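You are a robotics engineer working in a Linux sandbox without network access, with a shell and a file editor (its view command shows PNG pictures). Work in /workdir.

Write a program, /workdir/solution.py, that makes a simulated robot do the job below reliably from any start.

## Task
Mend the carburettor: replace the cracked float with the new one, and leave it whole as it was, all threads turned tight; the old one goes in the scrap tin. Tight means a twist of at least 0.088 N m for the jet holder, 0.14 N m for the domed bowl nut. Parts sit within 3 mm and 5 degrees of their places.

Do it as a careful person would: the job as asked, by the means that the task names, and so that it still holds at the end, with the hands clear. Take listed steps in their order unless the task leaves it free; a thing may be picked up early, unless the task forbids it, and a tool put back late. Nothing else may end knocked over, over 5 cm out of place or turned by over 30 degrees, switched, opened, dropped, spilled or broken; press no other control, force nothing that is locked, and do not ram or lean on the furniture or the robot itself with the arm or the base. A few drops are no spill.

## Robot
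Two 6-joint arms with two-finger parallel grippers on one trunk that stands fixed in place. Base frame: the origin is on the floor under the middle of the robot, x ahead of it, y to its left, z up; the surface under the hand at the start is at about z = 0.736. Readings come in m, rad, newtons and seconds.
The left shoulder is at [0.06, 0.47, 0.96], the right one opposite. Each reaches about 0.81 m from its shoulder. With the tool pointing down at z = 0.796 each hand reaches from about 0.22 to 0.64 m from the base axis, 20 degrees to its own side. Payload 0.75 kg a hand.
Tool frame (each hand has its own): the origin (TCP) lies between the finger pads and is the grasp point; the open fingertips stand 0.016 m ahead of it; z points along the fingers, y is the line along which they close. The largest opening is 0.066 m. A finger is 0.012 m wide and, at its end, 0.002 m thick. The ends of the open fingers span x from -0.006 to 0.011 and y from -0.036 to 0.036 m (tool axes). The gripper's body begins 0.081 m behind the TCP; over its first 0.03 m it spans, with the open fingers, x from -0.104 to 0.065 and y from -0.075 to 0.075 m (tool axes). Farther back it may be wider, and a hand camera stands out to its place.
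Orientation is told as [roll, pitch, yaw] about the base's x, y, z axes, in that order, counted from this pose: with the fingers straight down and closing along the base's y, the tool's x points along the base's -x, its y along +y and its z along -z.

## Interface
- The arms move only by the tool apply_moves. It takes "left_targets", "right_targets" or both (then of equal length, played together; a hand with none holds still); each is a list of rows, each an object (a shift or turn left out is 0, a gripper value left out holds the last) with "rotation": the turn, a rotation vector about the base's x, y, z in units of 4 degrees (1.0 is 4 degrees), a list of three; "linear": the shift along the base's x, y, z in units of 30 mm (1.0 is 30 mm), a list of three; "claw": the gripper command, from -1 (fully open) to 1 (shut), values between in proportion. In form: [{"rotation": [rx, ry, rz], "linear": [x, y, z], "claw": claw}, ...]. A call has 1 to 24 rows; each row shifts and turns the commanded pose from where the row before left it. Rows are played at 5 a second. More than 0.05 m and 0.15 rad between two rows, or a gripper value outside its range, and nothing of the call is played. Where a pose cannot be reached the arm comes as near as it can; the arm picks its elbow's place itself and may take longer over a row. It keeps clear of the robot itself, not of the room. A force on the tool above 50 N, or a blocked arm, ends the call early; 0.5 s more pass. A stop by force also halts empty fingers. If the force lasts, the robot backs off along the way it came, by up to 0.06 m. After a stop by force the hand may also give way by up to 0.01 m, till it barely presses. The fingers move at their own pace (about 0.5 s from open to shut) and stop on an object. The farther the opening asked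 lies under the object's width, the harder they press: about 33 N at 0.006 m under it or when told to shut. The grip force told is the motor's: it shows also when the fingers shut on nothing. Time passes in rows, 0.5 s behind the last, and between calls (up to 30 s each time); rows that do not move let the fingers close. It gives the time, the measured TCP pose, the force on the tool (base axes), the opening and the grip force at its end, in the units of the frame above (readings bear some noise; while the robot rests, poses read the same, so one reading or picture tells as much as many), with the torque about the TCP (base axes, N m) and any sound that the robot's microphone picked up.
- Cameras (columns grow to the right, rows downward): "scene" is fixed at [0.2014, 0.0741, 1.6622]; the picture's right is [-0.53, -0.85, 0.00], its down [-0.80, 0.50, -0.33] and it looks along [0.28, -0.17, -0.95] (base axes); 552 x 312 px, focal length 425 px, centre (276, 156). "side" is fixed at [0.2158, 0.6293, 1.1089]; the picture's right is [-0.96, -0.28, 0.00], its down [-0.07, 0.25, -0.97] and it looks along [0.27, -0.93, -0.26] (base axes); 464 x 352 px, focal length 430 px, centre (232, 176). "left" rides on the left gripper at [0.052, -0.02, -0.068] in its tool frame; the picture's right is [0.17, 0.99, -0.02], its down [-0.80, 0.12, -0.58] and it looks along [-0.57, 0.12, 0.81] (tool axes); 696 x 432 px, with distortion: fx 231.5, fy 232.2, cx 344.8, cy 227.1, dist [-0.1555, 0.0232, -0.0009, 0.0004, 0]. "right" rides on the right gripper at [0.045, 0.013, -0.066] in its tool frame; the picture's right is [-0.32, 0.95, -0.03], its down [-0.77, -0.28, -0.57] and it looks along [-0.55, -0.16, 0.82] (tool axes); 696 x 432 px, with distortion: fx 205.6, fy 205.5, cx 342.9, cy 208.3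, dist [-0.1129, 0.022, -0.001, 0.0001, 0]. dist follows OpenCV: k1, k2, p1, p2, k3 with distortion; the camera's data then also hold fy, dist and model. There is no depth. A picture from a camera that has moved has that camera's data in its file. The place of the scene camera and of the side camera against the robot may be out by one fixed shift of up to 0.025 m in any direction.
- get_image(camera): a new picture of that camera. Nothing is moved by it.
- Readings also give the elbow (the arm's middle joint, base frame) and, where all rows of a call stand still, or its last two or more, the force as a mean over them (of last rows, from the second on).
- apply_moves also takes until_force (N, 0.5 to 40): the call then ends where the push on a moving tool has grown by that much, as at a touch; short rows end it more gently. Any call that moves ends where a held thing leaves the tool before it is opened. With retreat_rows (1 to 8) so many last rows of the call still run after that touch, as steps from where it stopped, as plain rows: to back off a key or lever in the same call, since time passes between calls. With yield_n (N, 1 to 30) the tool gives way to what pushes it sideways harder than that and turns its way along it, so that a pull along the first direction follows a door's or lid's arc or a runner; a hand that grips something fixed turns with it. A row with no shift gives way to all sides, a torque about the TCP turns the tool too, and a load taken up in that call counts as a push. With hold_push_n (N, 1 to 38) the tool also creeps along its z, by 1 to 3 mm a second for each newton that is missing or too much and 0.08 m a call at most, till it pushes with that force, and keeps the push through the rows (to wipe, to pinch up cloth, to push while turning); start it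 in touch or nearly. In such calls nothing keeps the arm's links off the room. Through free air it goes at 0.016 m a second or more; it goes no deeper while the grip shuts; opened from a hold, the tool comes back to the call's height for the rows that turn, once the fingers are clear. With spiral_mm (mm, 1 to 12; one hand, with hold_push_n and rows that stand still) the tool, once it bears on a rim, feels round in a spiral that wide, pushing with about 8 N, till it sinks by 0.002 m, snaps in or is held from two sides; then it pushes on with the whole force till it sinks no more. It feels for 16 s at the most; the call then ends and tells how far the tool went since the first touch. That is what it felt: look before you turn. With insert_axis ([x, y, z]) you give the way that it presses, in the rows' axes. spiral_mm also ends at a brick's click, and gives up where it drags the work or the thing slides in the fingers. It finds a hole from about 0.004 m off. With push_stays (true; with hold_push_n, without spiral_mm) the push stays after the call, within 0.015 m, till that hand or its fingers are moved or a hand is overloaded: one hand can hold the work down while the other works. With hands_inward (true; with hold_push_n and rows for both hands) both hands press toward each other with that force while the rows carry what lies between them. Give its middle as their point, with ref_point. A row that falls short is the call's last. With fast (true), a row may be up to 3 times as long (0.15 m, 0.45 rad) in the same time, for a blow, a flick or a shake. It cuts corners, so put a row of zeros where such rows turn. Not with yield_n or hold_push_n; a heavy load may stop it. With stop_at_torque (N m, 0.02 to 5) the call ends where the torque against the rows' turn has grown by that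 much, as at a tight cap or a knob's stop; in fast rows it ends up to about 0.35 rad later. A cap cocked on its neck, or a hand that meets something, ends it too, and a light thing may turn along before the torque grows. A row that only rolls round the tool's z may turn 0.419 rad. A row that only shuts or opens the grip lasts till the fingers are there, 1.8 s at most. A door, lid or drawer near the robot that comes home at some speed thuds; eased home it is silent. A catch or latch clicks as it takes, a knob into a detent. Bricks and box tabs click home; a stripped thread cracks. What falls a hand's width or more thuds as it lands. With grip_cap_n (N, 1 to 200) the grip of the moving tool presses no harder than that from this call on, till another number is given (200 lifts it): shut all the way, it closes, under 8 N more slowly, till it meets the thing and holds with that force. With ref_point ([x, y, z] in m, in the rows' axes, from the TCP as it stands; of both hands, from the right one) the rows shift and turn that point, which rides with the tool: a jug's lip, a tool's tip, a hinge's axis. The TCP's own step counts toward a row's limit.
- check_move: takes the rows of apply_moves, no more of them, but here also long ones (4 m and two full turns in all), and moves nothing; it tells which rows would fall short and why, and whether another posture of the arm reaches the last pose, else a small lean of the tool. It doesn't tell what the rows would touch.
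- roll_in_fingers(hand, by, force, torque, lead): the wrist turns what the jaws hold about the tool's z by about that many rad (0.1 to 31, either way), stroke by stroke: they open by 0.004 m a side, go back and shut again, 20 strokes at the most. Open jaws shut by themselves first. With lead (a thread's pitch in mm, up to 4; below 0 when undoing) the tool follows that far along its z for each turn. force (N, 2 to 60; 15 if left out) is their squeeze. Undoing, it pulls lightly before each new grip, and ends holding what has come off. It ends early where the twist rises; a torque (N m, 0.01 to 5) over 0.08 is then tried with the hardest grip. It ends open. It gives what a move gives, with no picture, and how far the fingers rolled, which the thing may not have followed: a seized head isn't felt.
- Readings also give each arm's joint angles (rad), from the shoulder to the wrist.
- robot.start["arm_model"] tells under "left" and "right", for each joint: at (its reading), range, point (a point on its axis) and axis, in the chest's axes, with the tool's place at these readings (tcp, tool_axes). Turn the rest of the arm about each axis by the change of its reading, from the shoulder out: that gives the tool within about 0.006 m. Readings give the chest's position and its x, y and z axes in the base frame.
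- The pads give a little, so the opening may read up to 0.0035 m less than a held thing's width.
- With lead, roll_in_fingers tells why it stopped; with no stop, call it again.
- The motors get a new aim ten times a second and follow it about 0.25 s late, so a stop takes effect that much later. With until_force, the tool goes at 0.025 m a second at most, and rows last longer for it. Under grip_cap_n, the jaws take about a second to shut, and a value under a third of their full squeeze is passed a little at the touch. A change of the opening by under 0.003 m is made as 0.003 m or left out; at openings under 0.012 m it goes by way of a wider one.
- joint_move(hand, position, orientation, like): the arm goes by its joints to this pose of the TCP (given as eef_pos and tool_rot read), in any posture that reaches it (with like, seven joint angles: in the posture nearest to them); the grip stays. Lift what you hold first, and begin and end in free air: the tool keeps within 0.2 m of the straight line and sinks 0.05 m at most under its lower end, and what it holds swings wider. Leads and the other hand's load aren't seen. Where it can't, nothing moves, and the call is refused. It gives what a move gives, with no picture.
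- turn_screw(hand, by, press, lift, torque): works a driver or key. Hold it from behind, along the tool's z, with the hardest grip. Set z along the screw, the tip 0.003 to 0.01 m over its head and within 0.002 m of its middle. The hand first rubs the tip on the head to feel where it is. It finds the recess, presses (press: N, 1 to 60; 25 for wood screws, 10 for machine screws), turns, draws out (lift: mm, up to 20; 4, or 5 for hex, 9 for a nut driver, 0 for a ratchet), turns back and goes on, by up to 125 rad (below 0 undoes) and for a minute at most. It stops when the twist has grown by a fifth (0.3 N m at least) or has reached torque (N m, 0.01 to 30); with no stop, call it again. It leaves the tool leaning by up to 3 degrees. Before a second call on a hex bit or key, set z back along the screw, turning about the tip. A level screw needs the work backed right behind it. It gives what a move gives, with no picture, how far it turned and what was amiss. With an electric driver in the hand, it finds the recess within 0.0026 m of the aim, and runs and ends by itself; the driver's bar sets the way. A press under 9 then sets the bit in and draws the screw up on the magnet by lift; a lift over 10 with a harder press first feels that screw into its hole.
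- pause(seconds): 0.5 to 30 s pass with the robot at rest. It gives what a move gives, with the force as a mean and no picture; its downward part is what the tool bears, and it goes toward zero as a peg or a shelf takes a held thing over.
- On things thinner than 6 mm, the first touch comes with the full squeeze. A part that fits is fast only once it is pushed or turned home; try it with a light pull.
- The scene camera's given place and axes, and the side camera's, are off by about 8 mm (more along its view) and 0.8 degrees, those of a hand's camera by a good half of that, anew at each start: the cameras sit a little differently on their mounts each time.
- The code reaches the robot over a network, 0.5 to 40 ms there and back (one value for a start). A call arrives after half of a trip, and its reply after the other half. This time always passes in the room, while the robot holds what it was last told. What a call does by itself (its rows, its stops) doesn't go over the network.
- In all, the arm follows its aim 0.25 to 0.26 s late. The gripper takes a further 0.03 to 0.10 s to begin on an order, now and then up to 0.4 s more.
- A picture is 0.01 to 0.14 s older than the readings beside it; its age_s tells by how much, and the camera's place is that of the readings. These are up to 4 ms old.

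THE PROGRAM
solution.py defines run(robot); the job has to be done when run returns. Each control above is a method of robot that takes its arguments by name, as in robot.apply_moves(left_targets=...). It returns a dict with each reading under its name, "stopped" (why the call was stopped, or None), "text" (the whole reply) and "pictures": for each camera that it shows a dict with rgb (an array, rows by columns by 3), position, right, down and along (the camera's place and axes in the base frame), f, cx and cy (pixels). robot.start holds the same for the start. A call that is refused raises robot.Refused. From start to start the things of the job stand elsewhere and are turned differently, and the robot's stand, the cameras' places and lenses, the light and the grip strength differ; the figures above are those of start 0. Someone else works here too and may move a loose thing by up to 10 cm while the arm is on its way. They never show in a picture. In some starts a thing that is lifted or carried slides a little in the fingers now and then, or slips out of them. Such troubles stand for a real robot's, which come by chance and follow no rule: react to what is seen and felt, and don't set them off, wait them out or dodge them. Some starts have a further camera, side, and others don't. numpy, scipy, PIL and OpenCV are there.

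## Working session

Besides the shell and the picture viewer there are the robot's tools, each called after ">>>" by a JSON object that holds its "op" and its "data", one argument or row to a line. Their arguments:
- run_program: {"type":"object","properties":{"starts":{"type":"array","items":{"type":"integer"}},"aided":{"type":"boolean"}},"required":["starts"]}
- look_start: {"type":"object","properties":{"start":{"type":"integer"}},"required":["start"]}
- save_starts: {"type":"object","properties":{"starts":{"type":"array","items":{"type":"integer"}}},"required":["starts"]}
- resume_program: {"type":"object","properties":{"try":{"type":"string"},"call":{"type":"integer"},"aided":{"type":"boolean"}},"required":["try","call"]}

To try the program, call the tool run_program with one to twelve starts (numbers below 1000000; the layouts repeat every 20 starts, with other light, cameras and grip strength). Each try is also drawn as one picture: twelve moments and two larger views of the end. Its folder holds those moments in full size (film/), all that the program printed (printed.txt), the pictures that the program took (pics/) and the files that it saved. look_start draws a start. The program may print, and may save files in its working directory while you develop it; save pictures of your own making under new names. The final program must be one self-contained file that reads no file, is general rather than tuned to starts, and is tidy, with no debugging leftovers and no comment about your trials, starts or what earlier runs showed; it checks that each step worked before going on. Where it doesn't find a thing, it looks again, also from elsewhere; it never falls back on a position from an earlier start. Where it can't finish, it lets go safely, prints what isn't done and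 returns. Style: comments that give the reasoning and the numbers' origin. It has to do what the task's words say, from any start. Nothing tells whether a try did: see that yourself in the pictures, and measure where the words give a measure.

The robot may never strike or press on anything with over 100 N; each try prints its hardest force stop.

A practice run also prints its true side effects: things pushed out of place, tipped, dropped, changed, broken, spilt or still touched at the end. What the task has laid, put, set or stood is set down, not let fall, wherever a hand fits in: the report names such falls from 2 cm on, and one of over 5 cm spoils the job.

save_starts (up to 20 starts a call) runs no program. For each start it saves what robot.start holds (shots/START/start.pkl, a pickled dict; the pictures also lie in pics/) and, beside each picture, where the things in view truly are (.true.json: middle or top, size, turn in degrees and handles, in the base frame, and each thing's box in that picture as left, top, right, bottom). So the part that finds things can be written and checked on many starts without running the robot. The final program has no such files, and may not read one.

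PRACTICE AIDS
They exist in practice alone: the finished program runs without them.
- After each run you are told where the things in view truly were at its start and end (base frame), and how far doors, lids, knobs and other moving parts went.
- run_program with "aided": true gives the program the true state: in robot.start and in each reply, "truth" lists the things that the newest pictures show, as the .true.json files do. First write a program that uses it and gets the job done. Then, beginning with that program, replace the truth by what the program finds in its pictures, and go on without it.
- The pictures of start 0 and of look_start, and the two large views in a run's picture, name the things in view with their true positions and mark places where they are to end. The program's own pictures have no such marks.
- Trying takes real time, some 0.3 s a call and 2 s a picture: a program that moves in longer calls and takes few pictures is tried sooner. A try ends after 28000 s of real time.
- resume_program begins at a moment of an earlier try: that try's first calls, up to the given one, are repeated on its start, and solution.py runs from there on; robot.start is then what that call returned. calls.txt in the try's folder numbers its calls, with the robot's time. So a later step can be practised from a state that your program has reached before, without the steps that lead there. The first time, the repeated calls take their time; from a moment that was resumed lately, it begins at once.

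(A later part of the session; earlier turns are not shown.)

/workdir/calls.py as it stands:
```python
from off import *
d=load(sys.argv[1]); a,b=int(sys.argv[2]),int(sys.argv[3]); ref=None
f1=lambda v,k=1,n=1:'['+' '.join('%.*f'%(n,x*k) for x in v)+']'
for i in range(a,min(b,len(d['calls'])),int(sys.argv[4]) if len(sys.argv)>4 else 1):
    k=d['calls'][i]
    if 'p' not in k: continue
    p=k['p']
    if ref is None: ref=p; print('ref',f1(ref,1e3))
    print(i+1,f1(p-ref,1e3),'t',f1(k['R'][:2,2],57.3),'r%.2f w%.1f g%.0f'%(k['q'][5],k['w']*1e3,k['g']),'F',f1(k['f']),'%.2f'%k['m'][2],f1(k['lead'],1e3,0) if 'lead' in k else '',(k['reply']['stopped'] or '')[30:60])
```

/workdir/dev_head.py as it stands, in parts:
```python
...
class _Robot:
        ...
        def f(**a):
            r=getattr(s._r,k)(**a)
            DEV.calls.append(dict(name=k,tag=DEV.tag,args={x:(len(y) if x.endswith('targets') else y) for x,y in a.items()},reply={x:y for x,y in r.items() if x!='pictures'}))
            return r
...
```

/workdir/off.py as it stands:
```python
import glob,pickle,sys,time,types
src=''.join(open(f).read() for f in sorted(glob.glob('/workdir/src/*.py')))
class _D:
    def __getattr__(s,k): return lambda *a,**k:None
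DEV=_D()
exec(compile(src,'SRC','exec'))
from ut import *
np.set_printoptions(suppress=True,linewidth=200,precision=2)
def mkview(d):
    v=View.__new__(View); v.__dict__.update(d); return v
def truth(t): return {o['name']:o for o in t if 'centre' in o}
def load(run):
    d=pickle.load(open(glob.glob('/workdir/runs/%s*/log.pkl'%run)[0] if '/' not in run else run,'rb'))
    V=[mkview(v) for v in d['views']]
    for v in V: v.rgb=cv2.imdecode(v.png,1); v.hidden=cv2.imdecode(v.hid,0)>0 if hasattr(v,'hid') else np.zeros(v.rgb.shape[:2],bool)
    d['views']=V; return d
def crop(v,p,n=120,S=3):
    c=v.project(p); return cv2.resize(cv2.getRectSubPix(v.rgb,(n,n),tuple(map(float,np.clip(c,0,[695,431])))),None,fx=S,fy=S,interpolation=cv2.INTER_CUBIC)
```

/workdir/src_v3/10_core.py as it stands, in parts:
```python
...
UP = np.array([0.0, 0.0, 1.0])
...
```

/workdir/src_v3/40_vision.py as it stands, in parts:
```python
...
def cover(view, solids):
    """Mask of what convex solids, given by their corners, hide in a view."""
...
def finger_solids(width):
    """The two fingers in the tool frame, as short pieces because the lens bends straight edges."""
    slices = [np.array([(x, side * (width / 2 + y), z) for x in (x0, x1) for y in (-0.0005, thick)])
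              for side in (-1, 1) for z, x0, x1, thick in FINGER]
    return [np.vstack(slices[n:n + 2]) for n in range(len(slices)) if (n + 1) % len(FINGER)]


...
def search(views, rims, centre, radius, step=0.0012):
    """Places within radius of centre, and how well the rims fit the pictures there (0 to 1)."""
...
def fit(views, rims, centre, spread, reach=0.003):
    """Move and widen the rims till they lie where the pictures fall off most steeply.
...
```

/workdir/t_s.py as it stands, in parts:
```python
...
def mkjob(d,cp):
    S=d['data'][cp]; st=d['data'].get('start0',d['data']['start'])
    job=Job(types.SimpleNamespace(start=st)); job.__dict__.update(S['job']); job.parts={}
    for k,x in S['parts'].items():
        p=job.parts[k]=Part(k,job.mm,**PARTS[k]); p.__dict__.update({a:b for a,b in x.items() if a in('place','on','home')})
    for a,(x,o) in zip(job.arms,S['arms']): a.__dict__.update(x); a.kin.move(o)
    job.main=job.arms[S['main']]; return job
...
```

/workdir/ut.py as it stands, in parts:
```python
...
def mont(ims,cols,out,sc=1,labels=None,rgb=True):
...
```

```bash
cd /workdir && cat src/30_calib.py; ls runs/025_start101; nproc
```

```text
# ---------------------------------------------------------------- self-calibration

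def feature_tracks(views):
    """View number, point number and undistorted place of SIFT points that three or more views agree on."""
    sift = cv2.SIFT_create(1500, contrastThreshold=0.006, edgeThreshold=12, enable_precise_upscale=True)
    places, looks = [], []
    for view in views:
        grey = cv2.cvtColor(view.rgb, cv2.COLOR_RGB2GRAY)
        keys, descriptors = sift.detectAndCompute(grey, (~view.hidden).astype(np.uint8))
        places.append(view.undistort([key.pt for key in keys]))
        looks.append(np.sqrt(descriptors / descriptors.sum(1, keepdims=True)))
    first = np.cumsum([0] + [len(flat) for flat in places])
    links = []
    for i, j in itertools.combinations(range(len(views)), 2):
        gap = 1 - looks[i] @ looks[j].T
        nearest = np.partition(gap, 1, axis=1)
        a = np.flatnonzero(nearest[:, 0] < 0.62 * nearest[:, 1])      # Lowe's ratio, squared
        b = gap[a].argmin(1)
        if len(a) >= 20:
            _, fits = cv2.findEssentialMat(places[i][a], places[j][b], np.eye(3), cv2.RANSAC, 0.99, 0.004)
            if fits is not None and fits.sum() >= 16:
                links += zip(first[i] + a[fits[:, 0] > 0], first[j] + b[fits[:, 0] > 0])
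    if len(links) < 200:
        raise Trouble("the hand camera shows too little detail to calibrate the arm")
    graph = coo_matrix((np.ones(len(links)), tuple(np.array(links).T)), shape=(first[-1],) * 2)
    track = connected_components(graph, directed=False)[1]
    seen_in = np.repeat(np.arange(len(views)), np.diff(first))
    counts = np.zeros((track.max() + 1, len(views)))
    np.add.at(counts, (track, seen_in), 1)
    keep = ((counts.sum(1) >= 3) & (counts.max(1) == 1))[track]
    return seen_in[keep], np.unique(track[keep], return_inverse=True)[1], np.vstack(places)[keep]


def meet(origins, rays, groups):
    """For each group of rays, the point nearest to all of them."""
    across = np.eye(3) - rays[:, :, None] * rays[:, None, :]
    A, b = np.zeros((groups.max() + 1, 3, 3)) + 1e-9 * np.eye(3), np.zeros((groups.max() + 1, 3, 1))
    np.add.at(A, groups, across)
    np.add.at(b, groups, across @ origins[:, :, None])
    return np.linalg.solve(A, b)[:, :, 0]


class Landmarks:
    """Feature points seen in several views, and what they say about the cameras' poses."""

    def __init__(self, views):
        self.views = views
        cam, point, flat = feature_tracks(views)
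        C, R = np.array([v.C for v in views])[cam], np.array([v.R for v in views])[cam]
        rays = unit(np.einsum("nij,nj->ni", R, np.c_[flat, np.ones(len(flat))]))
        sight = meet(C, rays, point)[point] - C
        # Keep points 0.12 to 0.9 m away whose rays meet within the 6 degrees that the readings may be off.
        odd = (np.sum(unit(sight) * rays, 1) < np.cos(0.1)) | (norm(sight) < 0.12) | (norm(sight) > 0.9)
        keep = np.bincount(point, odd)[point] == 0
        self.cam, self.flat = cam[keep], flat[keep]
        self.point = np.unique(point[keep], return_inverse=True)[1]
        self.X = meet(C[keep], rays[keep], self.point)

    def equations(self, tolerance):
        """Normal equations in each camera's shift and turn, the points eliminated (Schur complement)."""
        views, cam, point, n = self.views, self.cam, self.point, len(self.views)
        C, R = np.array([v.C for v in views])[cam], np.array([v.R for v in views])[cam]
        to_pixels = views[0].K[0, 0] / (1 + 0.25 * np.sum(self.flat ** 2, 1))     # the lens shrinks the rim
        for _ in range(3):                                  # the points follow the cameras first
            sight = self.X[point] - C
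            local = np.einsum("nji,nj->ni", R, sight)
            seen = local[:, :2] / local[:, 2:]
            miss = (seen - self.flat) * to_pixels[:, None]
            weight = 1 / 0.3 / np.hypot(1, norm(miss) / tolerance)                # SIFT is good to 0.3 px
            lens = np.dstack([np.tile(np.eye(2), (len(cam), 1, 1)), -seen])
            JX = lens @ R.transpose(0, 2, 1) * (weight * to_pixels / local[:, 2])[:, None, None]
            JC = np.dstack([-JX, np.cross(JX, sight[:, None])])
            r = (miss * weight[:, None])[:, :, None]
            U, gC = np.zeros((n, 6, 6)), np.zeros((n, 6, 1))
            V, gX = np.zeros((len(self.X), 3, 3)) + 100 * np.eye(3), np.zeros((len(self.X), 3, 1))
            for total, index, A, B in ((U, cam, JC, JC), (gC, cam, JC, r), (V, point, JX, JX), (gX, point, JX, r)):
                np.add.at(total, index, A.transpose(0, 2, 1) @ B)
            self.X = self.X - np.linalg.solve(V, gX)[:, :, 0]
        self.miss = np.median(norm(miss))
        W = np.zeros((len(self.X), n, 6, 3))
        W[point, cam] = JC.transpose(0, 2, 1) @ JX
        W = W.reshape(len(self.X), 6 * n, 3)
        WV = W @ np.linalg.inv(V)
        return block_diag(*U) - np.tensordot(WV, W, ([0, 2], [0, 2])), gC.ravel() - (WV @ gX).sum(0)[:, 0]


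def level_grid(low, high, step, z):
    """Points of a level plane; rows run along x and columns along y."""
    x, y = np.meshgrid(np.arange(low[0], high[0], step), np.arange(low[1], high[1], step), indexing="ij")
    return np.dstack([x, y, np.full_like(x, z)])


def blur(image, sigma):
    return cv2.GaussianBlur(np.asarray(image, np.float32), (0, 0), sigma)


def grain(views, grid):
    """Each view's wood grain laid onto a level grid, the others' mean, and how well the two agree locally."""
    def near(image):
        return cv2.blur(image, (17, 17))

    layers = []
    for view in views:
        pixels = view.project(grid).astype(np.float32)
        shade = np.log(cv2.remap(cv2.cvtColor(view.rgb, cv2.COLOR_RGB2GRAY), pixels, None, cv2.INTER_LINEAR) + 5.0)
        free = cv2.erode(cv2.remap((~view.hidden).astype(np.uint8), pixels, None, cv2.INTER_NEAREST), np.ones((9, 9)))
        fine = (blur(shade, 0.8) - blur(shade, 2.2)) * free          # leaves out the arm's soft shadows
        layers.append(fine / np.sqrt(near(fine * fine) + 1e-6))
    layers = np.array(layers)
    others = (layers.sum(0) - layers) / np.maximum((layers != 0).sum(0) - 1, 1).astype(np.float32)
    agreement = [near(a * b) / np.sqrt(near(a * a) * near(b * b) + 0.01) * (a != 0) for a, b in zip(layers, others)]
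    return layers, others, np.array(agreement)


def grain_equations(views, grid):
    """Normal equations in each camera's shift and turn that bring the table's grain to match."""
    layers, others, agreement = grain(views, grid)
    weights = np.clip((agreement - 0.45) / 0.35, 0, 1) / 5          # about 5 cells share one sample of noise
    used = (weights > 0).sum(0) >= 2
    weights, residuals, J = weights[:, used], layers[:, used], []
    residuals = residuals - (weights * residuals).sum(0) / weights.sum(0)
    for view, other in zip(views, others):
        sight = grid[used] - view.C
        slope = np.dstack(np.gradient(other, grid[1, 0, 0] - grid[0, 0, 0]))[used]
        push = np.c_[slope, -np.sum(slope * sight[:, :2], 1) / sight[:, 2]]
        J.append(-np.c_[push, np.cross(sight, push)])
    weighted = [j * w[:, None] for j, w in zip(J, weights)]
    shared = np.hstack(weighted) / np.sqrt(weights.sum(0))[:, None]
    H = block_diag(*[a.T @ j for a, j in zip(weighted, J)]) - shared.T @ shared
    return H, np.concatenate([r @ a for a, r in zip(weighted, residuals)])


def calibrate(arm, views):
    """Find the joints' zero offsets, the camera's mount and the table's height from one hand's views.

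    The unknowns x are 6 offsets, the mount's shift and turn, the table's height and, for each view,
    a small shift and turn that stand for the readings' noise. Their spreads follow the robot's data.
    Feature points (mostly on the leaflet) tie the views together; the level table gives the vertical.
    """
    n = len(views)
    # The gripper rides with the camera: besides the fingers, it is what stays dark in most views.
    brightness = np.percentile([view.rgb.max(2) for view in views], 60, axis=0)
    gripper = ndimage.binary_dilation(views[0].hidden | (brightness < 0.5 * np.percentile(brightness, 75)), iterations=5)
    for view in views:
        view.hidden = gripper
    spread = np.r_[0.003, 0.02, 0.02, [0.06] * 3, [0.006] * 6, 10, ([2e-4] * 3 + [8e-4] * 3) * n]
    x = np.zeros(len(spread))
    places = np.array([view.C[:2] for view in views])
    corners = places.min(0) - [0.02, 0.15], places.max(0) + [0.28, 0.15]

    def mount(x):
        return arm.mount[0] + x[6:9], turn(x[9:12]) @ arm.mount[1]

    def cameras(x):
        place, axes = mount(x)
        poses = [(*arm.kin.pose(view.motors + x[:6]), e) for view, e in zip(views, x[13:].reshape(n, 6))]
        return (np.array([p + R @ place + e[:3] for p, R, e in poses]),
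                np.array([turn(e[3:]) @ R @ axes for p, R, e in poses]))

    def match(z):
        return np.maximum(grain(views, level_grid(*corners, 0.003, z))[2] - 0.4, 0).sum()

    landmarks = Landmarks(views)
    for sweep in range(26):
        C, R = cameras(x)
        for view, place, axes in zip(views, C, R):
            view.C, view.R = place, axes
        M = np.c_[np.zeros((6 * n, 13)), np.eye(6 * n)]         # how the cameras move with x
        for k in range(12):
            C2, R2 = cameras(x + 1e-5 * (np.arange(len(x)) == k))
            M[:, k] = np.c_[C2 - C, Rotation.from_matrix(R2 @ R.transpose(0, 2, 1)).as_rotvec()].ravel() / 1e-5
        H, g = landmarks.equations(max(0.4, 8 * 0.7 ** sweep))  # the tolerance for outliers narrows
        H, g = M.T @ H @ M + np.diag(spread ** -2.0), g @ M + x / spread ** 2
        if sweep == 12:
            x[12] = max(TABLE_ABOUT + np.arange(-0.036, 0.041, 0.004), key=match)
        if sweep >= 12:
            M[2::6, 12] = -1                                    # a higher table is the same as lower cameras
            H_table, g_table = grain_equations(views, level_grid(*corners, 0.002, x[12]))
            H, g = H + M.T @ H_table @ M, g + g_table @ M
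        x = x - np.linalg.solve(H, g)
        DEV.sweep(sweep, x, H)  #dev
    DEV.calibrated(arm, x, landmarks, H)  #dev
    if landmarks.miss > 0.8:
        raise Trouble("the calibration of the %s arm does not fit its pictures" % arm.side)
    arm.offsets, arm.mount, arm.table = x[:6], mount(x), x[12]
    arm.take(arm.reply)

calls.txt
film
film.png
log.pkl
notes.txt
pics
printed.txt
solution.py
2
```

```bash
cd /workdir && sed -n 183,245p runs/025_start112/notes.txt | cut -c1-200; python3 calls.py 025_start112 2010 2036
```

```text
1675 seen [ 0.49  0.47 -0.  ] 0.9583
1711 touched 0.2726 [ 0.15  0.01 -0.27] miss [-1.33 -0.15  0.  ]
1733 touched 1.469 [ 0.78  0.25 -1.47] miss [-1.84  0.1   0.  ]
1755 touched 1.125 [ 0.6   0.21 -1.13] miss [-0.35  0.59  0.  ]
1756 gripped [2.5 1.3 0.7] w16.4 F-1 
1757      T ttor body [388, -78, 815] y-103 t0 et holder [485, -278, 746] y54 t0
1766 == put jet holder
1773      T ttor body [388, -78, 815] y-103 t0 et holder [388, -78, 911] y-132 t0
1813 contact [ 0. -0.  0.] [0.8 -0.3 0.0] w16.4 F12 
1814      T ttor body [387, -79, 815] y-103 t0 et holder [387, -79, 868] y-132 t0
1831 done up 0.8649 [ 0.03 -0.01 -0.01  0.  ] [-0.9 0.7 3.1] w16.0 F3 
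1844 regrip [1.0 -0.8 -0.4] w16.0 F0 
1859 done up 1.692 [0.01 0.01 0.   0.04] [-0.0 -0.6 5.6] w16.0 F0 
1875 regrip [0.9 -1.2 0.4] w16.4 F0 
1890 done up 2.52 [ 0.04 -0.03 -0.01  0.  ] [-1.5 -2.1 3.4] w16.4 F1 
1899 regrip [0.1 -1.5 -0.2] w16.4 F1 
1938 done up 3.367 [ 0.01  0.   -0.04 -0.06] [-1.9 -2.0 3.0] w16.0 F1 
1960 regrip [0.2 0.1 -0.7] w16.4 F1 
1999 done up 4.191 [ 0.02  0.   -0.01  0.02] [-3.1 -1.3 0.5] w16.4 F-0 
2008 regrip [1.4 -1.5 1.0] w16.0 F-0 
2033 STOP stopped in row 2 (right hand): the held thing left the tool; the commanded pose is now the measured one
2034 MISHAP the right arm was stopped on its way [393.43 -80.88 867.64]
2035      T ttor body [396, -71, 815] y-105 t0
2036 released [0.0 0.0 0.0] w30.8 F2 
2066 inspect 0 0.9599
2066 body [7.86 7.1  0.04] 0.8827 0.9198
2076 body [0.15 0.17 0.84] 0.9148 0.9198
2076 route right 0 0
2076 == take jet holder
2120 flats [18.3 18.7 16.8] 0.208
2136 regrip [0.2 -0.2 -0.2] w16.0 F-0 
2140 undone 0.9118 [-0.2 -1.7 4.0] w16.0 F5 
2150 regrip [-1.1 0.1 2.7] w16.0 F-0 
2153 undone 1.746 [0.1 -1.1 7.9] w16.0 F-0 
2170 regrip [-1.1 1.6 0.5] w16.4 F3 
2175 undone 2.58 [0.9 2.1 7.7] w16.0 F-5 
2183 regrip [-1.1 0.9 0.8] w16.0 F-0 
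2186 undone 3.413 [-0.5 1.0 7.4] w16.0 F0 
2198 regrip [-0.6 -1.5 0.7] w16.4 F-0 
2201 undone 4.245 [-2.9 -1.4 8.0] w16.4 F6 
2212 regrip [-0.2 1.1 1.3] w16.0 F4 
2215 undone 5.079 [0.9 0.8 8.9] w16.0 F3 
2217      T ttor body [397, -71, 815] y-102 t0 et holder [396, -71, 868] y66 t0
2236 drawn True [-0.1 0.1 1.0] w16.0 F-3 
2237      T ttor body [397, -71, 815] y-102 t0 et holder [397, -71, 903] y66 t1
2237 == put jet holder
2240      T ttor body [397, -71, 815] y-102 t0 et holder [397, -71, 908] y47 t1
2304 contact [ 0. -0.  0.] [0.3 -0.0 0.1] w16.0 F11 
2305      T ttor body [396, -71, 815] y-101 t0 et holder [396, -71, 868] y48 t0
2320 done up 0.8655 [-0.01  0.04 -0.01 -0.03] [-0.4 -0.9 3.1] w16.0 F-5 
2332 regrip [1.5 -0.5 0.1] w16.0 F3 
2346 done up 1.693 [ 0.03  0.02 -0.02  0.02] [-0.1 -0.4 6.0] w16.4 F0 
2352 regrip [0.3 -1.2 -0.6] w16.4 F1 
2367 done up 2.521 [ 0.    0.03 -0.01  0.03] [-1.0 -1.5 4.4] w16.0 F-0 
2387 regrip [0.6 -0.9 1.4] w16.0 F0 
2427 done up 3.364 [-0.02  0.02  0.   -0.01] [-1.8 -2.1 2.9] w16.0 F0 
2437 regrip [0.4 -1.1 0.1] w16.4 F1 
2475 done up 4.189 [ 0.01  0.01  0.03 -0.02] [-1.6 -1.3 2.3] w16.4 F1 
2487 regrip [1.4 -1.1 1.5] w16.0 F1 
2514 snug 4.568 [0.01 0.01 0.09 0.13] [-0.8 -1.2 4.3] w16.4 F1 
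2524 regrip [-0.3 1.7 1.6] w16.8 F0 
2531 twists [0.25 0.25 0.29]
2531 tight [-4.6 -1.5 1.1] w16.4 F12 
ref [396.1 -81.6 868.7]
2011 [0.0 0.0 0.0] t [-0.1 -0.1] r-2.19 w16.4 g19 F [0.6 -0.2 6.5] 0.06 [-0 2 9] 
2012 [-0.0 -0.4 -0.0] t [-0.2 -0.2] r-2.05 w16.0 g18 F [-1.2 -4.3 3.0] 0.03 [-0 3 9] 
2013 [-0.1 -0.8 -0.1] t [-0.3 -0.2] r-1.92 w16.0 g19 F [-1.6 -3.0 1.8] 0.05 [0 3 9] 
2014 [-0.1 -1.0 -0.1] t [-0.3 -0.3] r-1.77 w16.4 g19 F [-1.9 -3.5 2.5] 0.01 [0 3 9] 
2015 [-0.2 -1.2 -0.2] t [-0.3 -0.3] r-1.63 w16.4 g19 F [1.5 0.2 8.2] 0.04 [0 4 9] 
2016 [-0.3 -1.2 -0.3] t [-0.3 -0.3] r-1.49 w16.0 g19 F [1.1 1.3 8.1] 0.04 [0 4 10] 
2017 [-0.6 -1.1 -0.4] t [-0.4 -0.3] r-1.35 w16.0 g19 F [1.6 -0.1 7.0] 0.05 [0 4 10] 
2018 [-0.9 -1.1 -0.7] t [-0.3 -0.3] r-1.22 w16.0 g19 F [3.2 3.8 8.5] 0.05 [1 4 10] 
2019 [-1.4 -1.2 -0.9] t [-0.4 -0.3] r-1.07 w16.0 g19 F [1.4 0.2 7.2] 0.06 [1 4 10] 
2020 [-1.6 -1.2 -0.8] t [-0.5 -0.2] r-0.93 w16.0 g18 F [-0.7 -0.9 5.9] 0.10 [1 4 10] 
2021 [-1.6 -1.1 -0.8] t [-0.5 -0.2] r-0.93 w16.0 g19 F [-0.1 1.3 5.5] 0.06 [1 4 10] 
2022 [-1.6 -1.2 -0.8] t [-0.5 -0.2] r-0.93 w16.0 g19 F [0.7 0.1 4.7] 0.06 [1 4 10] 
2023 [-1.6 -1.2 -0.8] t [-0.5 -0.2] r-0.93 w16.0 g19 F [0.7 1.0 4.5] 0.05 [1 4 10] 
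2024 [-1.9 -0.9 -0.8] t [-0.3 -0.4] r-0.79 w16.4 g19 F [-1.7 -3.1 2.6] 0.03 [2 3 10] 
2025 [-2.4 -0.4 -0.8] t [-0.4 -0.3] r-0.65 w16.4 g19 F [-0.6 0.4 5.4] 0.05 [2 3 10] 
2026 [-2.8 -0.1 -0.8] t [-0.4 -0.3] r-0.51 w16.4 g19 F [-1.7 -1.1 2.5] 0.05 [3 3 10] 
2027 [-3.5 0.3 -0.7] t [-0.4 -0.2] r-0.37 w16.4 g19 F [-4.1 -2.8 0.5] 0.06 [3 2 10] 
2028 [-4.0 0.7 -0.8] t [-0.4 -0.3] r-0.23 w16.0 g19 F [-2.7 -3.0 -0.2] 0.09 [4 2 10] 
2029 [-4.1 0.8 -1.0] t [-0.5 -0.3] r-0.10 w16.0 g18 F [-2.8 -2.0 2.3] 0.11 [4 2 10] 
2030 [-4.1 0.9 -1.0] t [-0.4 -0.4] r-0.09 w16.0 g18 F [-2.0 -2.0 1.9] 0.10 [4 2 10] 
2031 [-4.1 0.9 -1.0] t [-0.4 -0.4] r-0.09 w16.0 g18 F [-3.3 -2.3 0.5] 0.11 [4 2 10] 
2032 [-4.1 0.9 -1.0] t [-0.4 -0.4] r-0.09 w16.0 g19 F [-3.2 -1.9 0.8] 0.02 [4 2 10] 
2033 [-2.7 0.7 -1.0] t [-0.1 -0.3] r0.06 w0.0 g25 F [0.7 3.1 0.4] -0.04 [3 2 10]  the held thing left the tool;
2034 [-2.7 0.7 -1.0] t [-0.1 -0.3] r0.06 w0.0 g25 F [0.8 0.2 -0.5] 0.01 [2 3 13] 
2036 [-2.7 0.7 -1.0] t [-0.1 -0.3] r0.06 w30.8 g0 F [0.2 0.1 1.5] -0.01 [2 3 13] 
```

```bash
cd /workdir && cat > t_l.py <<'E'
from off import *
ims=[];lab=[]
for run in ['025_start102','025_start101']:
    d=load(run); L=open('runs/%s/notes.txt'%run).read().splitlines(); seen={int(l.split()[0]) for l in L if ' seen ' in l}
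    for v in d['views']:
        if v.call in seen and v.pt[2]<0.85 and v.tag.startswith('pick'):
            ims.append(crop(v,v.pt-UP*(.04 if 'bowl' in v.tag else .022),*( (200,1.3) if 'bowl' in v.tag else (130,2)))); lab.append('%d %s'%(v.call,v.tag))
mont(ims[:12],6,'pics/a.png',labels=lab)
print(d['data']['start']['arm_model']['right']['range'])
for o in d['data']['start']['truth']: print(o)
E
python3 t_l.py
```

```text
[[-3.05433, 3.05433], [-1.81514, 1.22173], [0.0, 0.0], [0.03491, 3.10669], [-3.05433, 3.05433], [-1.8326, 2.19911], [-3.05433, 3.05433]]
{'name': 'carburettor body', 'centre': [0.435, -0.051, 0.806], 'size': [0.11, 0.1, 0.147], 'yaw': -96.0, 'tilt': 0, 'foot_top_z': [0.732, 0.879]}
{'name': 'float', 'centre': [0.373, -0.168, 0.749], 'size': [0.046, 0.046, 0.017], 'yaw': -100.0, 'tilt': 0, 'foot_top_z': [0.74, 0.757]}
{'name': 'float bowl', 'centre': [0.435, -0.051, 0.843], 'size': [0.058, 0.058, 0.05], 'yaw': -96.0, 'tilt': 0, 'foot_top_z': [0.818, 0.868]}
{'name': 'red fibre washer', 'centre': [0.435, -0.051, 0.87], 'size': [0.021, 0.021, 0.003], 'yaw': -96.0, 'tilt': 0, 'foot_top_z': [0.868, 0.871]}
{'name': 'domed bowl nut', 'centre': [0.435, -0.051, 0.879], 'size': [0.014, 0.016, 0.015], 'yaw': -96.0, 'tilt': 0, 'foot_top_z': [0.871, 0.887]}
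{'name': 'scrap tin', 'top': [0.467, 0.115, 0.736], 'size': [0.101, 0.086], 'yaw': -73.0}
{'name': 'scrap tin', 'centre': [0.467, 0.115, 0.744], 'size': [0.107, 0.092, 0.024], 'yaw': -73.0, 'tilt': 0, 'foot_top_z': [0.732, 0.756]}
{'name': 'carburettor parts board', 'centre': [0.401, -0.26, 0.74], 'size': [0.22, 0.17, 0.016], 'yaw': -93.0, 'tilt': 0, 'foot_top_z': [0.732, 0.748]}
```

View /workdir/pics/a.png

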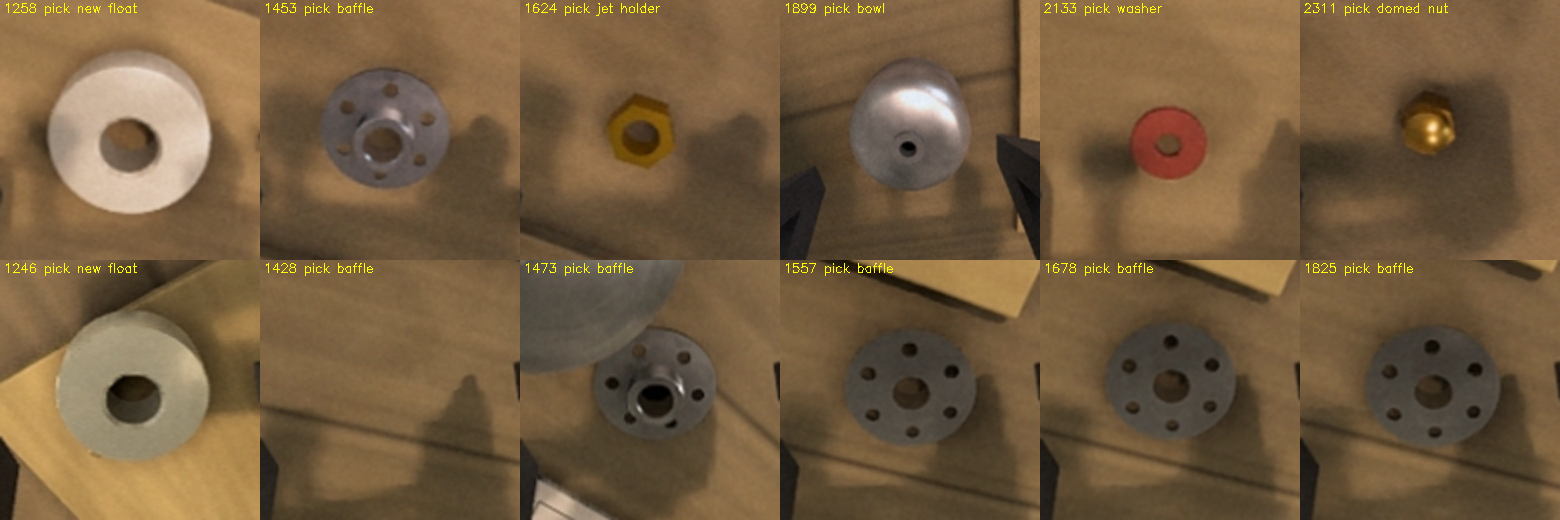

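```bash
cd /workdir && sed -n 152,170p runs/025_start101/notes.txt | cut -c1-200; python3 calls.py 025_start101 1494 1516 2; grep -c touched runs/025*/notes.txt; grep -h -E "contact|in hand" runs/025_start1{02,12,13}/notes.txt | cut -c1-100
```

```text
1428 MISHAP the baffle has been moved [ 533.31 -219.2   757.86]
1429      T ttor body [435, -51, 806] y-96 t0 fle plate [562, -286, 737] y-121 t0
1430 released [0.4 -0.8 0.2] w30.8 F-0 
1445 seen [-1.8  7.8  0. ] 0.03172 -0.06107
1445 seen [ 24.59 -72.8   -0.  ] 0.8467 0.6943
1461 body [-0.11  0.1  -0.14] 0.9544 0.8889
1461 route right 0 0.2766
1461 == pick baffle
1467 seen [-0.24  0.57  0.  ] 0.7897 0.6543
1473 seen [ 0.11  0.13 -0.  ] 0.8486
1500 touched -0.03541 [ 0.   -0.01  0.04] miss [-0.89 -1.37  0.  ]
1501 gripped [2.7 2.2 2.4] w16.0 F0 
1502      T ttor body [435, -51, 806] y-96 t0 fle plate [563, -286, 737] y-121 t0
1511 == put baffle
1513 STOP stopped in row 8 (right hand): the held thing left the tool; the commanded pose is now the measured one
1514 MISHAP the baffle slipped out of the fingers [ 491.08 -156.21  926.27]
1515      T
1516 released [1.1 0.8 0.2] w30.0 F1 
1528 seen [  11.4   -6.6 -191.3] 0.1685 0.08283
ref [558.2 -288.9 735.4]
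1495 [0.0 0.0 0.0] t [-0.2 -0.0] r-0.60 w23.9 g0 F [-7.3 -2.0 1.5] 0.07 [6 2 6] 
1497 [1.8 0.7 -0.7] t [0.2 0.1] r-0.59 w23.9 g0 F [-4.6 -0.7 3.9] -0.02 [5 2 4] 
1499 [3.2 0.9 -0.7] t [0.6 0.1] r-0.59 w23.9 g0 F [3.9 -0.3 11.8] 0.03 [2 2 3] 
1501 [2.2 1.2 -0.4] t [0.4 0.1] r-0.60 w16.0 g19 F [-4.6 -2.4 0.4] -0.03 [7 2 14] 
1503 [0.3 -1.4 -2.7] t [0.4 0.1] r-0.60 w16.0 g19 F [-3.9 -1.0 -1.7] 0.00 [10 3 21] 
1505 [1.3 -2.0 -2.4] t [0.6 0.1] r-0.59 w16.0 g19 F [5.3 2.6 -2.3] -0.03 [10 4 25] 
1507 [-0.9 -2.6 0.3] t [-0.1 -0.1] r-0.60 w16.0 g19 F [1.5 1.1 -2.5] -0.03 [11 5 29] 
1509 [-0.9 -2.9 2.9] t [-0.0 -0.1] r-0.60 w16.0 g19 F [-1.1 -0.6 -2.8] 0.01 [12 6 30] 
1511 [0.0 -2.5 5.4] t [-0.1 -0.2] r-0.60 w16.0 g19 F [-1.2 -0.6 -3.2] 0.03 [12 7 30] 
1513 [-68.7 130.5 188.4] t [0.2 0.2] r-0.26 w0.0 g4 F [-1.8 -1.0 -0.2] 0.01 [-57 107 9]  the held thing left the tool;
runs/025_start101/notes.txt:24
runs/025_start102/notes.txt:12
runs/025_start112/notes.txt:16
runs/025_start113/notes.txt:10
1319 in hand [-4.74  0.26 -0.05] 0.9235 [ 1.46 -0.   22.32]
1400 contact [ 0. -0.  0.] [0.9 1.1 0.8] w43.2 F10 
1519 in hand [-2.9   0.36 -0.04] 0.9638 [ 1.87 -0.   16.47]
1581 contact [ 0. -0.  0.] [0.9 0.4 -0.1] w15.5 F15 
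1700 contact [ 0. -0.  0.] [0.3 0.3 -0.6] w15.8 F15 
2002 in hand [-1.21  0.75 -0.01] 1 [ 4.32  0.   30.72]
2088 contact [ 0. -0.  0.] [0.7 1.1 1.2] w55.1 F14 
2216 in hand [-4.43  0.22 -0.03] 0.6089 [ 4.12  0.   13.93]
2275 contact [ 0. -0.  0.] [0.7 0.2 0.3] w19.8 F9 
2434 contact [ 0. -0.  0.] [0.8 0.6 0.6] w12.9 F12 
1380 in hand [-0.85  0.57  0.  ] 0.9308 [ 1.78 -0.   23.4 ]
1467 contact [ 0. -0.  0.] [0.9 0.8 -0.5] w43.3 F9 
1567 in hand [ 0.01  0.72 -0.  ] 0.8001 [ 2.49 -0.   16.55]
1622 contact [ 0. -0.  0.] [0.7 -0.1 -0.8] w14.8 F10 
1813 contact [ 0. -0.  0.] [0.8 -0.3 0.0] w16.4 F12 
2304 contact [ 0. -0.  0.] [0.3 -0.0 0.1] w16.0 F11 
2671 in hand [-0.61  0.47 -0.  ] 0.9957 [ 2.19  0.   30.95]
2748 contact [ 0. -0.  0.] [0.4 0.4 -1.0] w56.2 F10 
2839 in hand [ 0.09  0.59 -0.  ] 0.7692 [ 0.28 -0.   14.09]
2883 contact [ 0. -0.  0.] [0.0 -0.1 -1.2] w18.7 F8 
3264 contact [ 0. -0.  0.] [0.8 0.3 1.7] w13.3 F14 
1367 in hand [-0.74  0.61  0.06] 0.9292 [ 3.64 -0.   23.49]
1451 contact [ 0. -0.  0.] [0.6 0.3 0.5] w43.9 F6 
1557 in hand [-6.72  0.3  -0.06] 0.7405 [ 2.49 -0.   16.49]
1622 contact [ 0. -0.  0.] [0.5 0.3 -0.6] w15.0 F9 
1751 contact [ 0. -0.  0.] [0.6 0.8 1.0] w16.0 F10 
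2133 in hand [ 1.59  0.6  -0.14] 0.9519 [ 1.94  0.   29.74]
2193 contact [ 0. -0.  0.] [0.3 -0.1 7.0] w55.1 F9 
2221 contact [-1.2 -1.2  0. ] [-0.2 -0.7 0.4] w55.1 F6 
2391 in hand [-0.05  0.54  0.  ] 0.7692 [ 1.7   0.   14.09]
2441 contact [ 0. -0.  0.] [0.5 0.3 -3.2] w19.7 F10 
2601 contact [ 0. -0.  0.] [3.0 0.5 -5.0] w13.3 F9 
```

```bash
cd /workdir && cat > t_i.py <<'E'
from t_s import *
for run in sys.argv[1:]:
    d=load(run); job=mkjob(d,'cp0'); L=open('runs/%s/notes.txt'%run).read().splitlines()
    print(run,[l for l in L if 'camera z' in l])
    for v in d['views']:
        if v.load and job.parts[v.load].held and v.tag.split()[0] in('pick','put','take'):
            part=job.parts[v.load]
            v.hidden=cover(v,[v.p+c@v.Rt.T for c in finger_solids(v.width)])
            pl,sc=search([v],part.held,v.pt,0.008,0.0006); sc[np.abs((pl-v.pt)@v.Rt[:,1])>.0015]=0
            p=fit([v],part.held,pl[sc.argmax()],[0.002,0.002,1e-5,0.0002],0.0012)[0]
            print('  ',v.call,v.tag,'z%.0f'%((v.pt[2]-job.table)*1e3),'pt',((v.pt-v.p)@v.Rt*1e3)[[0,2]],'seen x %.1f'%((p-v.p)@v.Rt[:,0]*1e3),'%.2f'%sc.max())
E
python3 t_i.py 025_start102 025_start113
```

```text
025_start102 [' 158 scale 0.9919 camera z 1.318']
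   462 take washer z134 pt [ 3.26 11.03] seen x 1.6 0.71
   471 take washer z134 pt [ 3.26 11.03] seen x 1.6 0.71
   495 take washer z156 pt [ 3.26 11.03] seen x 1.7 0.70
   610 take bowl z84 pt [ 2.24 29.61] seen x 1.1 0.43
   644 take bowl z157 pt [ 2.24 29.61] seen x 1.6 1.00
   961 take baffle z107 pt [ 1.52 17.52] seen x 8.2 0.57
   986 take baffle z156 pt [ 1.52 17.52] seen x 1.8 0.38
   1306 pick new float z9 pt [ 1.46 22.32] seen x -3.0 0.92
   1319 put new float z158 pt [ 1.46 22.32] seen x -3.3 0.93
   1320 put new float z158 pt [-3.28 22.26] seen x -3.3 0.90
   1401 put new float z89 pt [-3.28 22.26] seen x -3.3 0.46
   1503 pick baffle z-1 pt [ 1.87 16.47] seen x -0.5 0.68
   1519 put baffle z158 pt [ 1.87 16.47] seen x -1.0 0.96
   1520 put baffle z158 pt [-1.03 16.43] seen x -1.0 0.96
   1582 put baffle z107 pt [-1.03 16.43] seen x -1.3 1.00
   1987 pick bowl z1 pt [ 4.32 30.72] seen x 4.1 1.00
   2002 put bowl z157 pt [ 4.32 30.72] seen x 3.1 1.00
   2003 put bowl z157 pt [ 3.1  30.71] seen x 3.1 1.00
   2089 put bowl z86 pt [ 3.1  30.71] seen x 8.2 0.45
   2199 pick washer z9 pt [ 4.12 13.93] seen x -0.4 0.71
   2216 put washer z163 pt [ 4.12 13.93] seen x -0.3 0.71
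   2217 put washer z163 pt [-0.31 13.9 ] seen x -0.3 0.61
   2276 put washer z134 pt [-0.31 13.9 ] seen x -0.3 0.71
025_start113 [' 150 scale 0.9928 camera z 0.6608']
   443 take washer z134 pt [ 4.14 15.93] seen x 1.4 0.71
   455 take washer z158 pt [ 4.14 15.93] seen x 1.4 0.71
   595 take bowl z84 pt [ 3.71 30.15] seen x 3.6 0.36
   630 take bowl z156 pt [ 3.71 30.15] seen x 3.8 0.94
   999 take baffle z107 pt [ 2.   15.96] seen x -3.3 0.39
   1018 take baffle z155 pt [ 2.   15.96] seen x 5.9 0.42
   1354 pick new float z9 pt [ 3.64 23.49] seen x 3.0 0.92
   1367 put new float z158 pt [ 3.64 23.49] seen x 2.9 0.93
   1368 put new float z158 pt [ 2.9  23.55] seen x 2.9 0.92
   1452 put new float z88 pt [ 2.9  23.55] seen x 3.2 0.66
   1544 pick baffle z-1 pt [ 2.49 16.49] seen x -3.9 0.78
   1557 put baffle z160 pt [ 2.49 16.49] seen x -4.2 1.00
   1558 put baffle z160 pt [-4.24 16.43] seen x -4.2 1.00
   1623 put baffle z106 pt [-4.24 16.43] seen x -4.7 1.00
   2117 pick bowl z0 pt [ 1.94 29.74] seen x 3.0 1.00
   2133 put bowl z165 pt [ 1.94 29.74] seen x 3.5 0.96
   2134 put bowl z165 pt [ 3.52 29.59] seen x 3.5 0.95
   2194 put bowl z91 pt [ 3.52 29.59] seen x 9.2 0.40
   2222 put bowl z85 pt [ 3.52 29.59] seen x 3.2 0.43
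   2295 pick washer z-0 pt [ 1.19 13.79] seen x 0.9 0.77
   2375 pick washer z8 pt [ 1.7  14.09] seen x 1.5 0.71
   2391 put washer z162 pt [ 1.7  14.09] seen x 1.6 0.77
   2392 put washer z162 pt [ 1.65 14.1 ] seen x 1.6 0.77
   2442 put washer z131 pt [ 1.65 14.1 ] seen x 0.1 0.71
```

```bash
cd /workdir && awk '($1>=1245&&$1<=1307)||($1>=2125&&$1<=2200)' runs/025_start102/notes.txt | cut -c1-160; awk '($1>=1480&&$1<=1545)' runs/025_start113/notes.txt | cut -c1-160; python3 calls.py 025_start113 1508 1546 2
```

```text
1248 body [-0.26  0.11  2.5 ] 0.8274 1
1248 route right 0 0
1248 == pick new float
1254 seen [ 5.63 -0.67  0.41] 0.8999 1
1258 seen [ 1.06  0.23 -0.  ] 0.9947
1293 touched 1.169 [ 0.62  0.21 -1.17] miss [-4.09  0.13  0.  ]
1304 pre-grip [-0.6 -0.1 0.4] w59.4 F-1 
1305 gripped [1.1 1.0 8.3] w43.2 F0 
1306      T ttor body [345, -1, 817] y-79 t0 float [408, -253, 762] y-24 t0 ked float [480, 71, 758] y-80 t0
2127 seen [2.62 1.93 0.  ] 0.9 0.9995
2133 seen [ 1.42 -0.14 -0.  ] 1
2158 touched 0.9874 [ 0.46  0.16 -0.99] miss [-2.55 -0.31  0.  ]
2197 touched 1.184 [ 0.54  0.2  -1.18] miss [-1.57 -0.18  0.  ]
2198 gripped [3.9 1.3 -0.0] w19.5 F0 
2199      T ttor body [344, -2, 817] y-79 t0 re washer [456, -313, 755] y-115 t0
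1487 inspect 0 0.9549
1487 CP 7
1487 body [ 0.18 -0.05 -0.1 ] 0.9743 0.9012
1487 route right 0 0.3909
1487 == pick baffle
1495 seen [-0.05 -0.36 -0.  ] 1 0.8982
1499 seen [ 0.89  0.29 -0.  ] 1
1526 touched -0.5236 [-0.22 -0.07  0.52] miss [-3.17 -1.02  0.  ]
1542 touched -0.5766 [-0.24 -0.08  0.58] miss [-0.53  0.41  0.  ]
1543 gripped [1.7 2.1 2.5] w15.0 F2 
1544      T ttor body [478, -74, 806] y-81 t0 fle plate [366, -279, 739] y-79 t0
ref [367.8 -285.5 755.1]
1509 [0.0 0.0 0.0] t [0.3 0.2] r-0.00 w23.8 g0 F [0.4 -0.1 1.5] 0.02 [1 2 2] 
1511 [0.0 0.0 -0.9] t [0.5 0.2] r-0.00 w23.8 g0 F [-0.7 -1.4 1.4] -0.01 [-0 1 1] 
1513 [-1.6 -0.3 -1.8] t [0.3 0.1] r0.00 w23.8 g0 F [-0.3 0.2 2.7] 0.00 [-0 1 0] 
1515 [-2.7 -0.5 -5.6] t [0.1 0.0] r0.00 w23.8 g0 F [0.8 0.4 1.1] 0.00 [1 0 1] 
1517 [-3.6 -1.0 -9.1] t [-0.1 -0.1] r0.00 w23.8 g0 F [-0.4 -0.9 1.5] 0.01 [3 1 3] 
1519 [-3.9 -2.3 -11.3] t [-0.4 -0.3] r-0.00 w23.8 g0 F [-3.8 -1.3 1.6] 0.00 [5 3 4] 
1521 [-1.9 -1.1 -13.3] t [-0.1 0.2] r-0.01 w23.8 g0 F [-2.4 -1.6 1.6] 0.03 [4 2 4] 
1523 [-1.9 -1.0 -15.8] t [-0.1 0.3] r-0.01 w23.8 g0 F [-1.4 -1.4 3.5] 0.01 [4 3 3] 
1525 [0.6 -0.5 -15.8] t [0.5 0.0] r0.01 w23.8 g0 F [-2.0 -1.4 7.9] -0.03 [2 2 1] 
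1527 [0.8 -0.5 -15.6] t [0.5 0.0] r0.01 w23.8 g0 F [-0.6 -0.2 -2.6] -0.03 [8 5 14] 
1529 [2.9 0.4 -13.0] t [1.1 0.4] r0.01 w23.8 g0 F [1.8 0.7 -2.4] -0.03 [7 5 14] 
1531 [0.8 0.0 -13.0] t [0.5 0.3] r0.00 w23.8 g0 F [2.2 1.0 -3.5] 0.02 [5 4 14] 
1533 [-1.4 -1.3 -12.3] t [0.3 0.2] r-0.00 w23.8 g0 F [2.7 1.2 -2.3] -0.05 [5 5 13] 
1535 [-3.5 -2.2 -12.4] t [-0.2 -0.3] r0.00 w23.8 g0 F [-1.1 -1.2 0.8] 0.02 [3 3 3] 
1537 [-3.2 -1.6 -13.3] t [-0.1 -0.2] r0.00 w23.8 g0 F [0.1 -0.9 1.4] 0.00 [1 2 2] 
1539 [-3.4 -1.7 -15.5] t [-0.1 -0.3] r0.01 w23.8 g0 F [-2.1 -1.0 2.1] 0.02 [4 3 3] 
1541 [-1.6 -0.5 -15.7] t [-0.1 -0.2] r0.00 w23.8 g0 F [-3.3 -1.8 8.7] 0.01 [3 2 1] 
1543 [-1.5 0.3 -15.7] t [-0.0 -0.0] r0.00 w15.0 g18 F [-1.6 0.1 1.7] 0.01 [6 3 9] 
1545 [-3.3 -2.0 -18.3] t [-0.0 -0.3] r0.00 w15.0 g18 F [-0.1 0.5 -0.7] -0.01 [8 5 14] 
```

```bash
cd /workdir && cat > t_i2.py <<'E'
from t_s import *
ims=[];lab=[]
for run in sys.argv[1:]:
    d=load(run); job=mkjob(d,'cp0'); out=[]
    for v in d['views']:
        if v.load and v.tag.split()[0] in('pick',):
            part=job.parts[v.load]
            v.hidden=cover(v,[v.p+c@v.Rt.T for c in finger_solids(v.width)]); o=v.load[-5:]+' %.1f:'%((v.pt-v.p)@v.Rt[:,0]*1e3)
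            for rims in (part.rims,part.held):
                if not rims: continue
                pl,sc=search([v],rims,v.pt,0.01,0.0006); sc[np.abs((pl-v.pt)@v.Rt[:,1])>.005]=0
                p=fit([v],rims,pl[sc.argmax()],[0.002,0.002,1e-5,0.0002],0.0012)[0]
                o+=' %.1f,%.1f(%.2f)'%(*((p-v.p)@v.Rt*1e3)[:2],sc.max())
            out.append(o); ims.append(crop(v,v.pt+UP*part.height/2,130,2)); lab.append(run[-3:]+' '+v.load)
    print(run[-3:],' | '.join(out))
mont(ims[:12],6,'pics/a.png',labels=lab)
E
python3 t_i2.py 025_start102 025_start113 025_start112 024_start100 024_start104 024_start107 024_start110 024_start117 024_start119
```

```text
102 float 1.5: -2.9,0.1(0.77) -3.0,0.1(0.95) | affle 1.9: -1.1,0.0(0.45) -0.5,0.4(0.66) | older 1.6: 1.1,0.5(0.47) | bowl 4.3: 4.1,0.6(0.68) 4.1,0.6(1.00) | asher 4.1: 0.1,0.8(0.60) -0.4,0.4(0.69) | d nut 0.9: 0.2,1.0(0.18)
113 float 3.6: 3.0,0.6(0.77) 3.0,0.6(0.94) | affle 2.5: -4.5,0.2(0.47) -3.8,0.6(0.82) | older 0.7: 0.2,0.6(0.62) | bowl 1.9: 2.9,0.6(0.74) 3.0,0.6(1.00) | asher 1.2: 1.4,0.4(0.65) 0.9,0.3(0.75) | asher 1.7: 1.9,0.5(0.70) 1.4,0.5(0.74) | d nut -0.6: -0.1,0.3(0.27)
112 float 1.8: 0.5,0.4(0.95) 0.4,0.4(0.97) | affle 2.5: 2.1,0.1(0.47) 3.1,0.7(0.64) | older 2.8: 1.6,0.7(0.44) | bowl 2.2: 1.8,0.5(0.64) 1.8,0.4(0.94) | asher 0.3: 0.5,0.6(0.58) 0.4,0.6(0.75) | d nut 1.9: 1.3,0.7(0.30)
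100 float -0.2: -0.7,0.5(0.88) -0.7,0.5(1.00) | affle 1.8: -1.2,0.7(0.65) -0.9,0.9(0.72) | affle 0.9: -2.6,0.6(0.63) -2.2,0.9(0.67) | older -0.8: -2.2,0.6(0.98) | bowl -1.4: -1.1,0.7(0.77) -1.1,0.7(0.98) | asher -0.9: -1.0,0.8(0.83) -1.2,0.6(0.77) | d nut -0.7: -1.0,0.6(0.61) | d nut 1.4: 1.1,0.7(0.61)
104 float 1.1: -0.3,0.4(0.87) | float 0.0: 0.0,1.1(0.77) 0.0,1.1(0.93) | affle 1.8: -1.8,0.2(0.42) -1.3,0.4(1.00) | older 2.4: 2.9,1.0(0.27) | bowl 0.6: 0.7,0.9(0.79) -0.2,0.2(0.77) | asher 1.4: 0.6,0.4(0.54) 0.6,0.3(0.77) | d nut -0.4: -0.7,0.9(0.21)
107 float -1.3: -1.5,0.8(0.86) -1.5,0.9(1.00) | affle 1.6: 0.9,0.4(0.70) 1.2,0.3(0.56) | older -1.2: -0.5,0.2(1.00) | bowl 2.8: 1.5,0.4(0.67) 1.5,0.4(0.94) | asher 0.6: 1.1,0.4(0.85) 0.8,0.4(0.77) | d nut -1.0: -0.3,0.1(0.72)
110 float -0.7: -0.9,0.7(0.89) -0.9,0.7(0.97) | affle 2.8: 0.7,0.5(0.54) 1.3,0.8(0.73) | older 1.6: 1.1,0.6(0.73) | bowl 0.2: 0.2,0.8(0.77) 0.1,0.8(1.00) | asher 0.4: 0.2,0.5(0.79) 0.0,0.5(0.84) | d nut -1.8: -1.7,3.1(0.38)
117 float 0.3: -0.3,0.6(0.85) -0.3,0.6(0.99) | affle 1.9: 1.1,0.7(0.62) 1.8,0.5(0.97) | older 0.3: 0.3,0.2(0.54)
119 float 0.4: 0.5,1.2(0.74) 0.5,1.2(0.76) | affle 0.4: -2.7,0.2(0.34) -2.1,0.6(0.57) | older 0.4: -1.4,0.3(0.24) | bowl 0.7: 1.5,1.2(0.66) 1.5,1.2(1.00) | asher -1.3: -2.5,0.3(0.52) -2.6,0.2(0.65) | d nut -0.5: -1.1,1.1(0.24)
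```

View /workdir/pics/a.png

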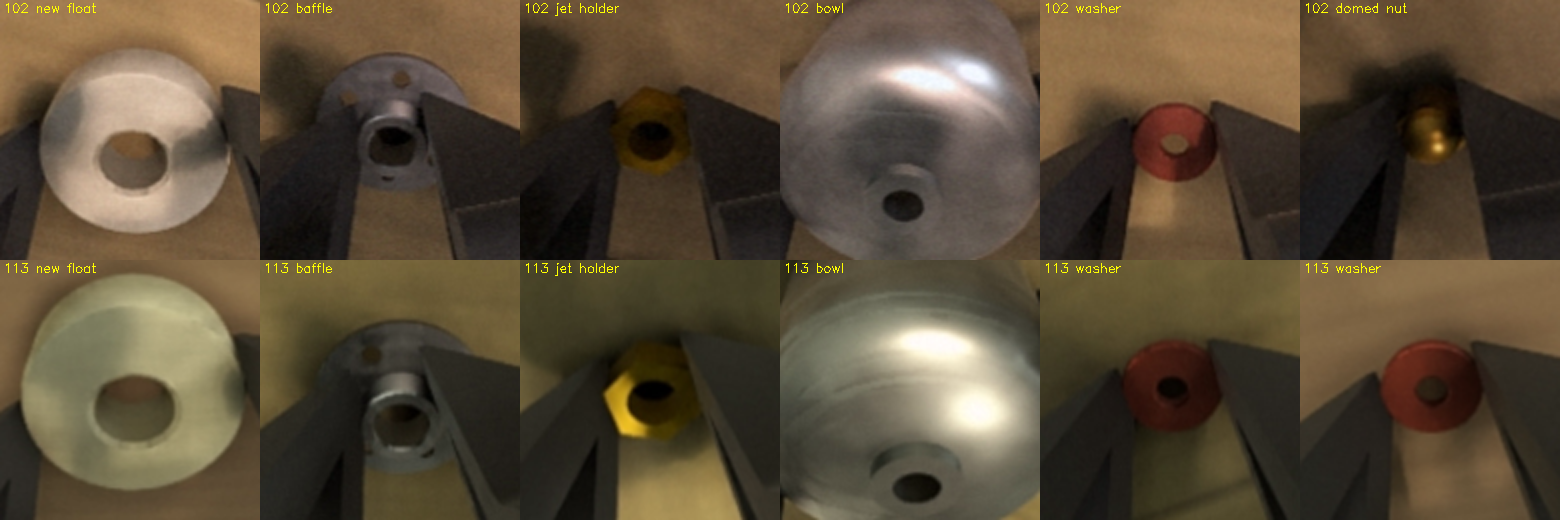

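```bash
cd /workdir && ls runs/025_start102/film | head -20; python3 -c "
import cv2,glob
from ut import *
f=sorted(glob.glob('runs/025_start102/film/*'))
ims=[cv2.imread(x) for x in (f[2],f[6],f[8],f[10])]
print(ims[0].shape)
mont(ims,2,'pics/a.png',rgb=False)"
```

```text
00_0s.png
01_81s.png
02_158s.png
03_302s.png
04_584s.png
05_800s.png
06_1092s.png
07_1344s.png
08_1835s.png
09_2498s.png
10_2774s.png
11_3139s.png
(400, 640, 3)
```

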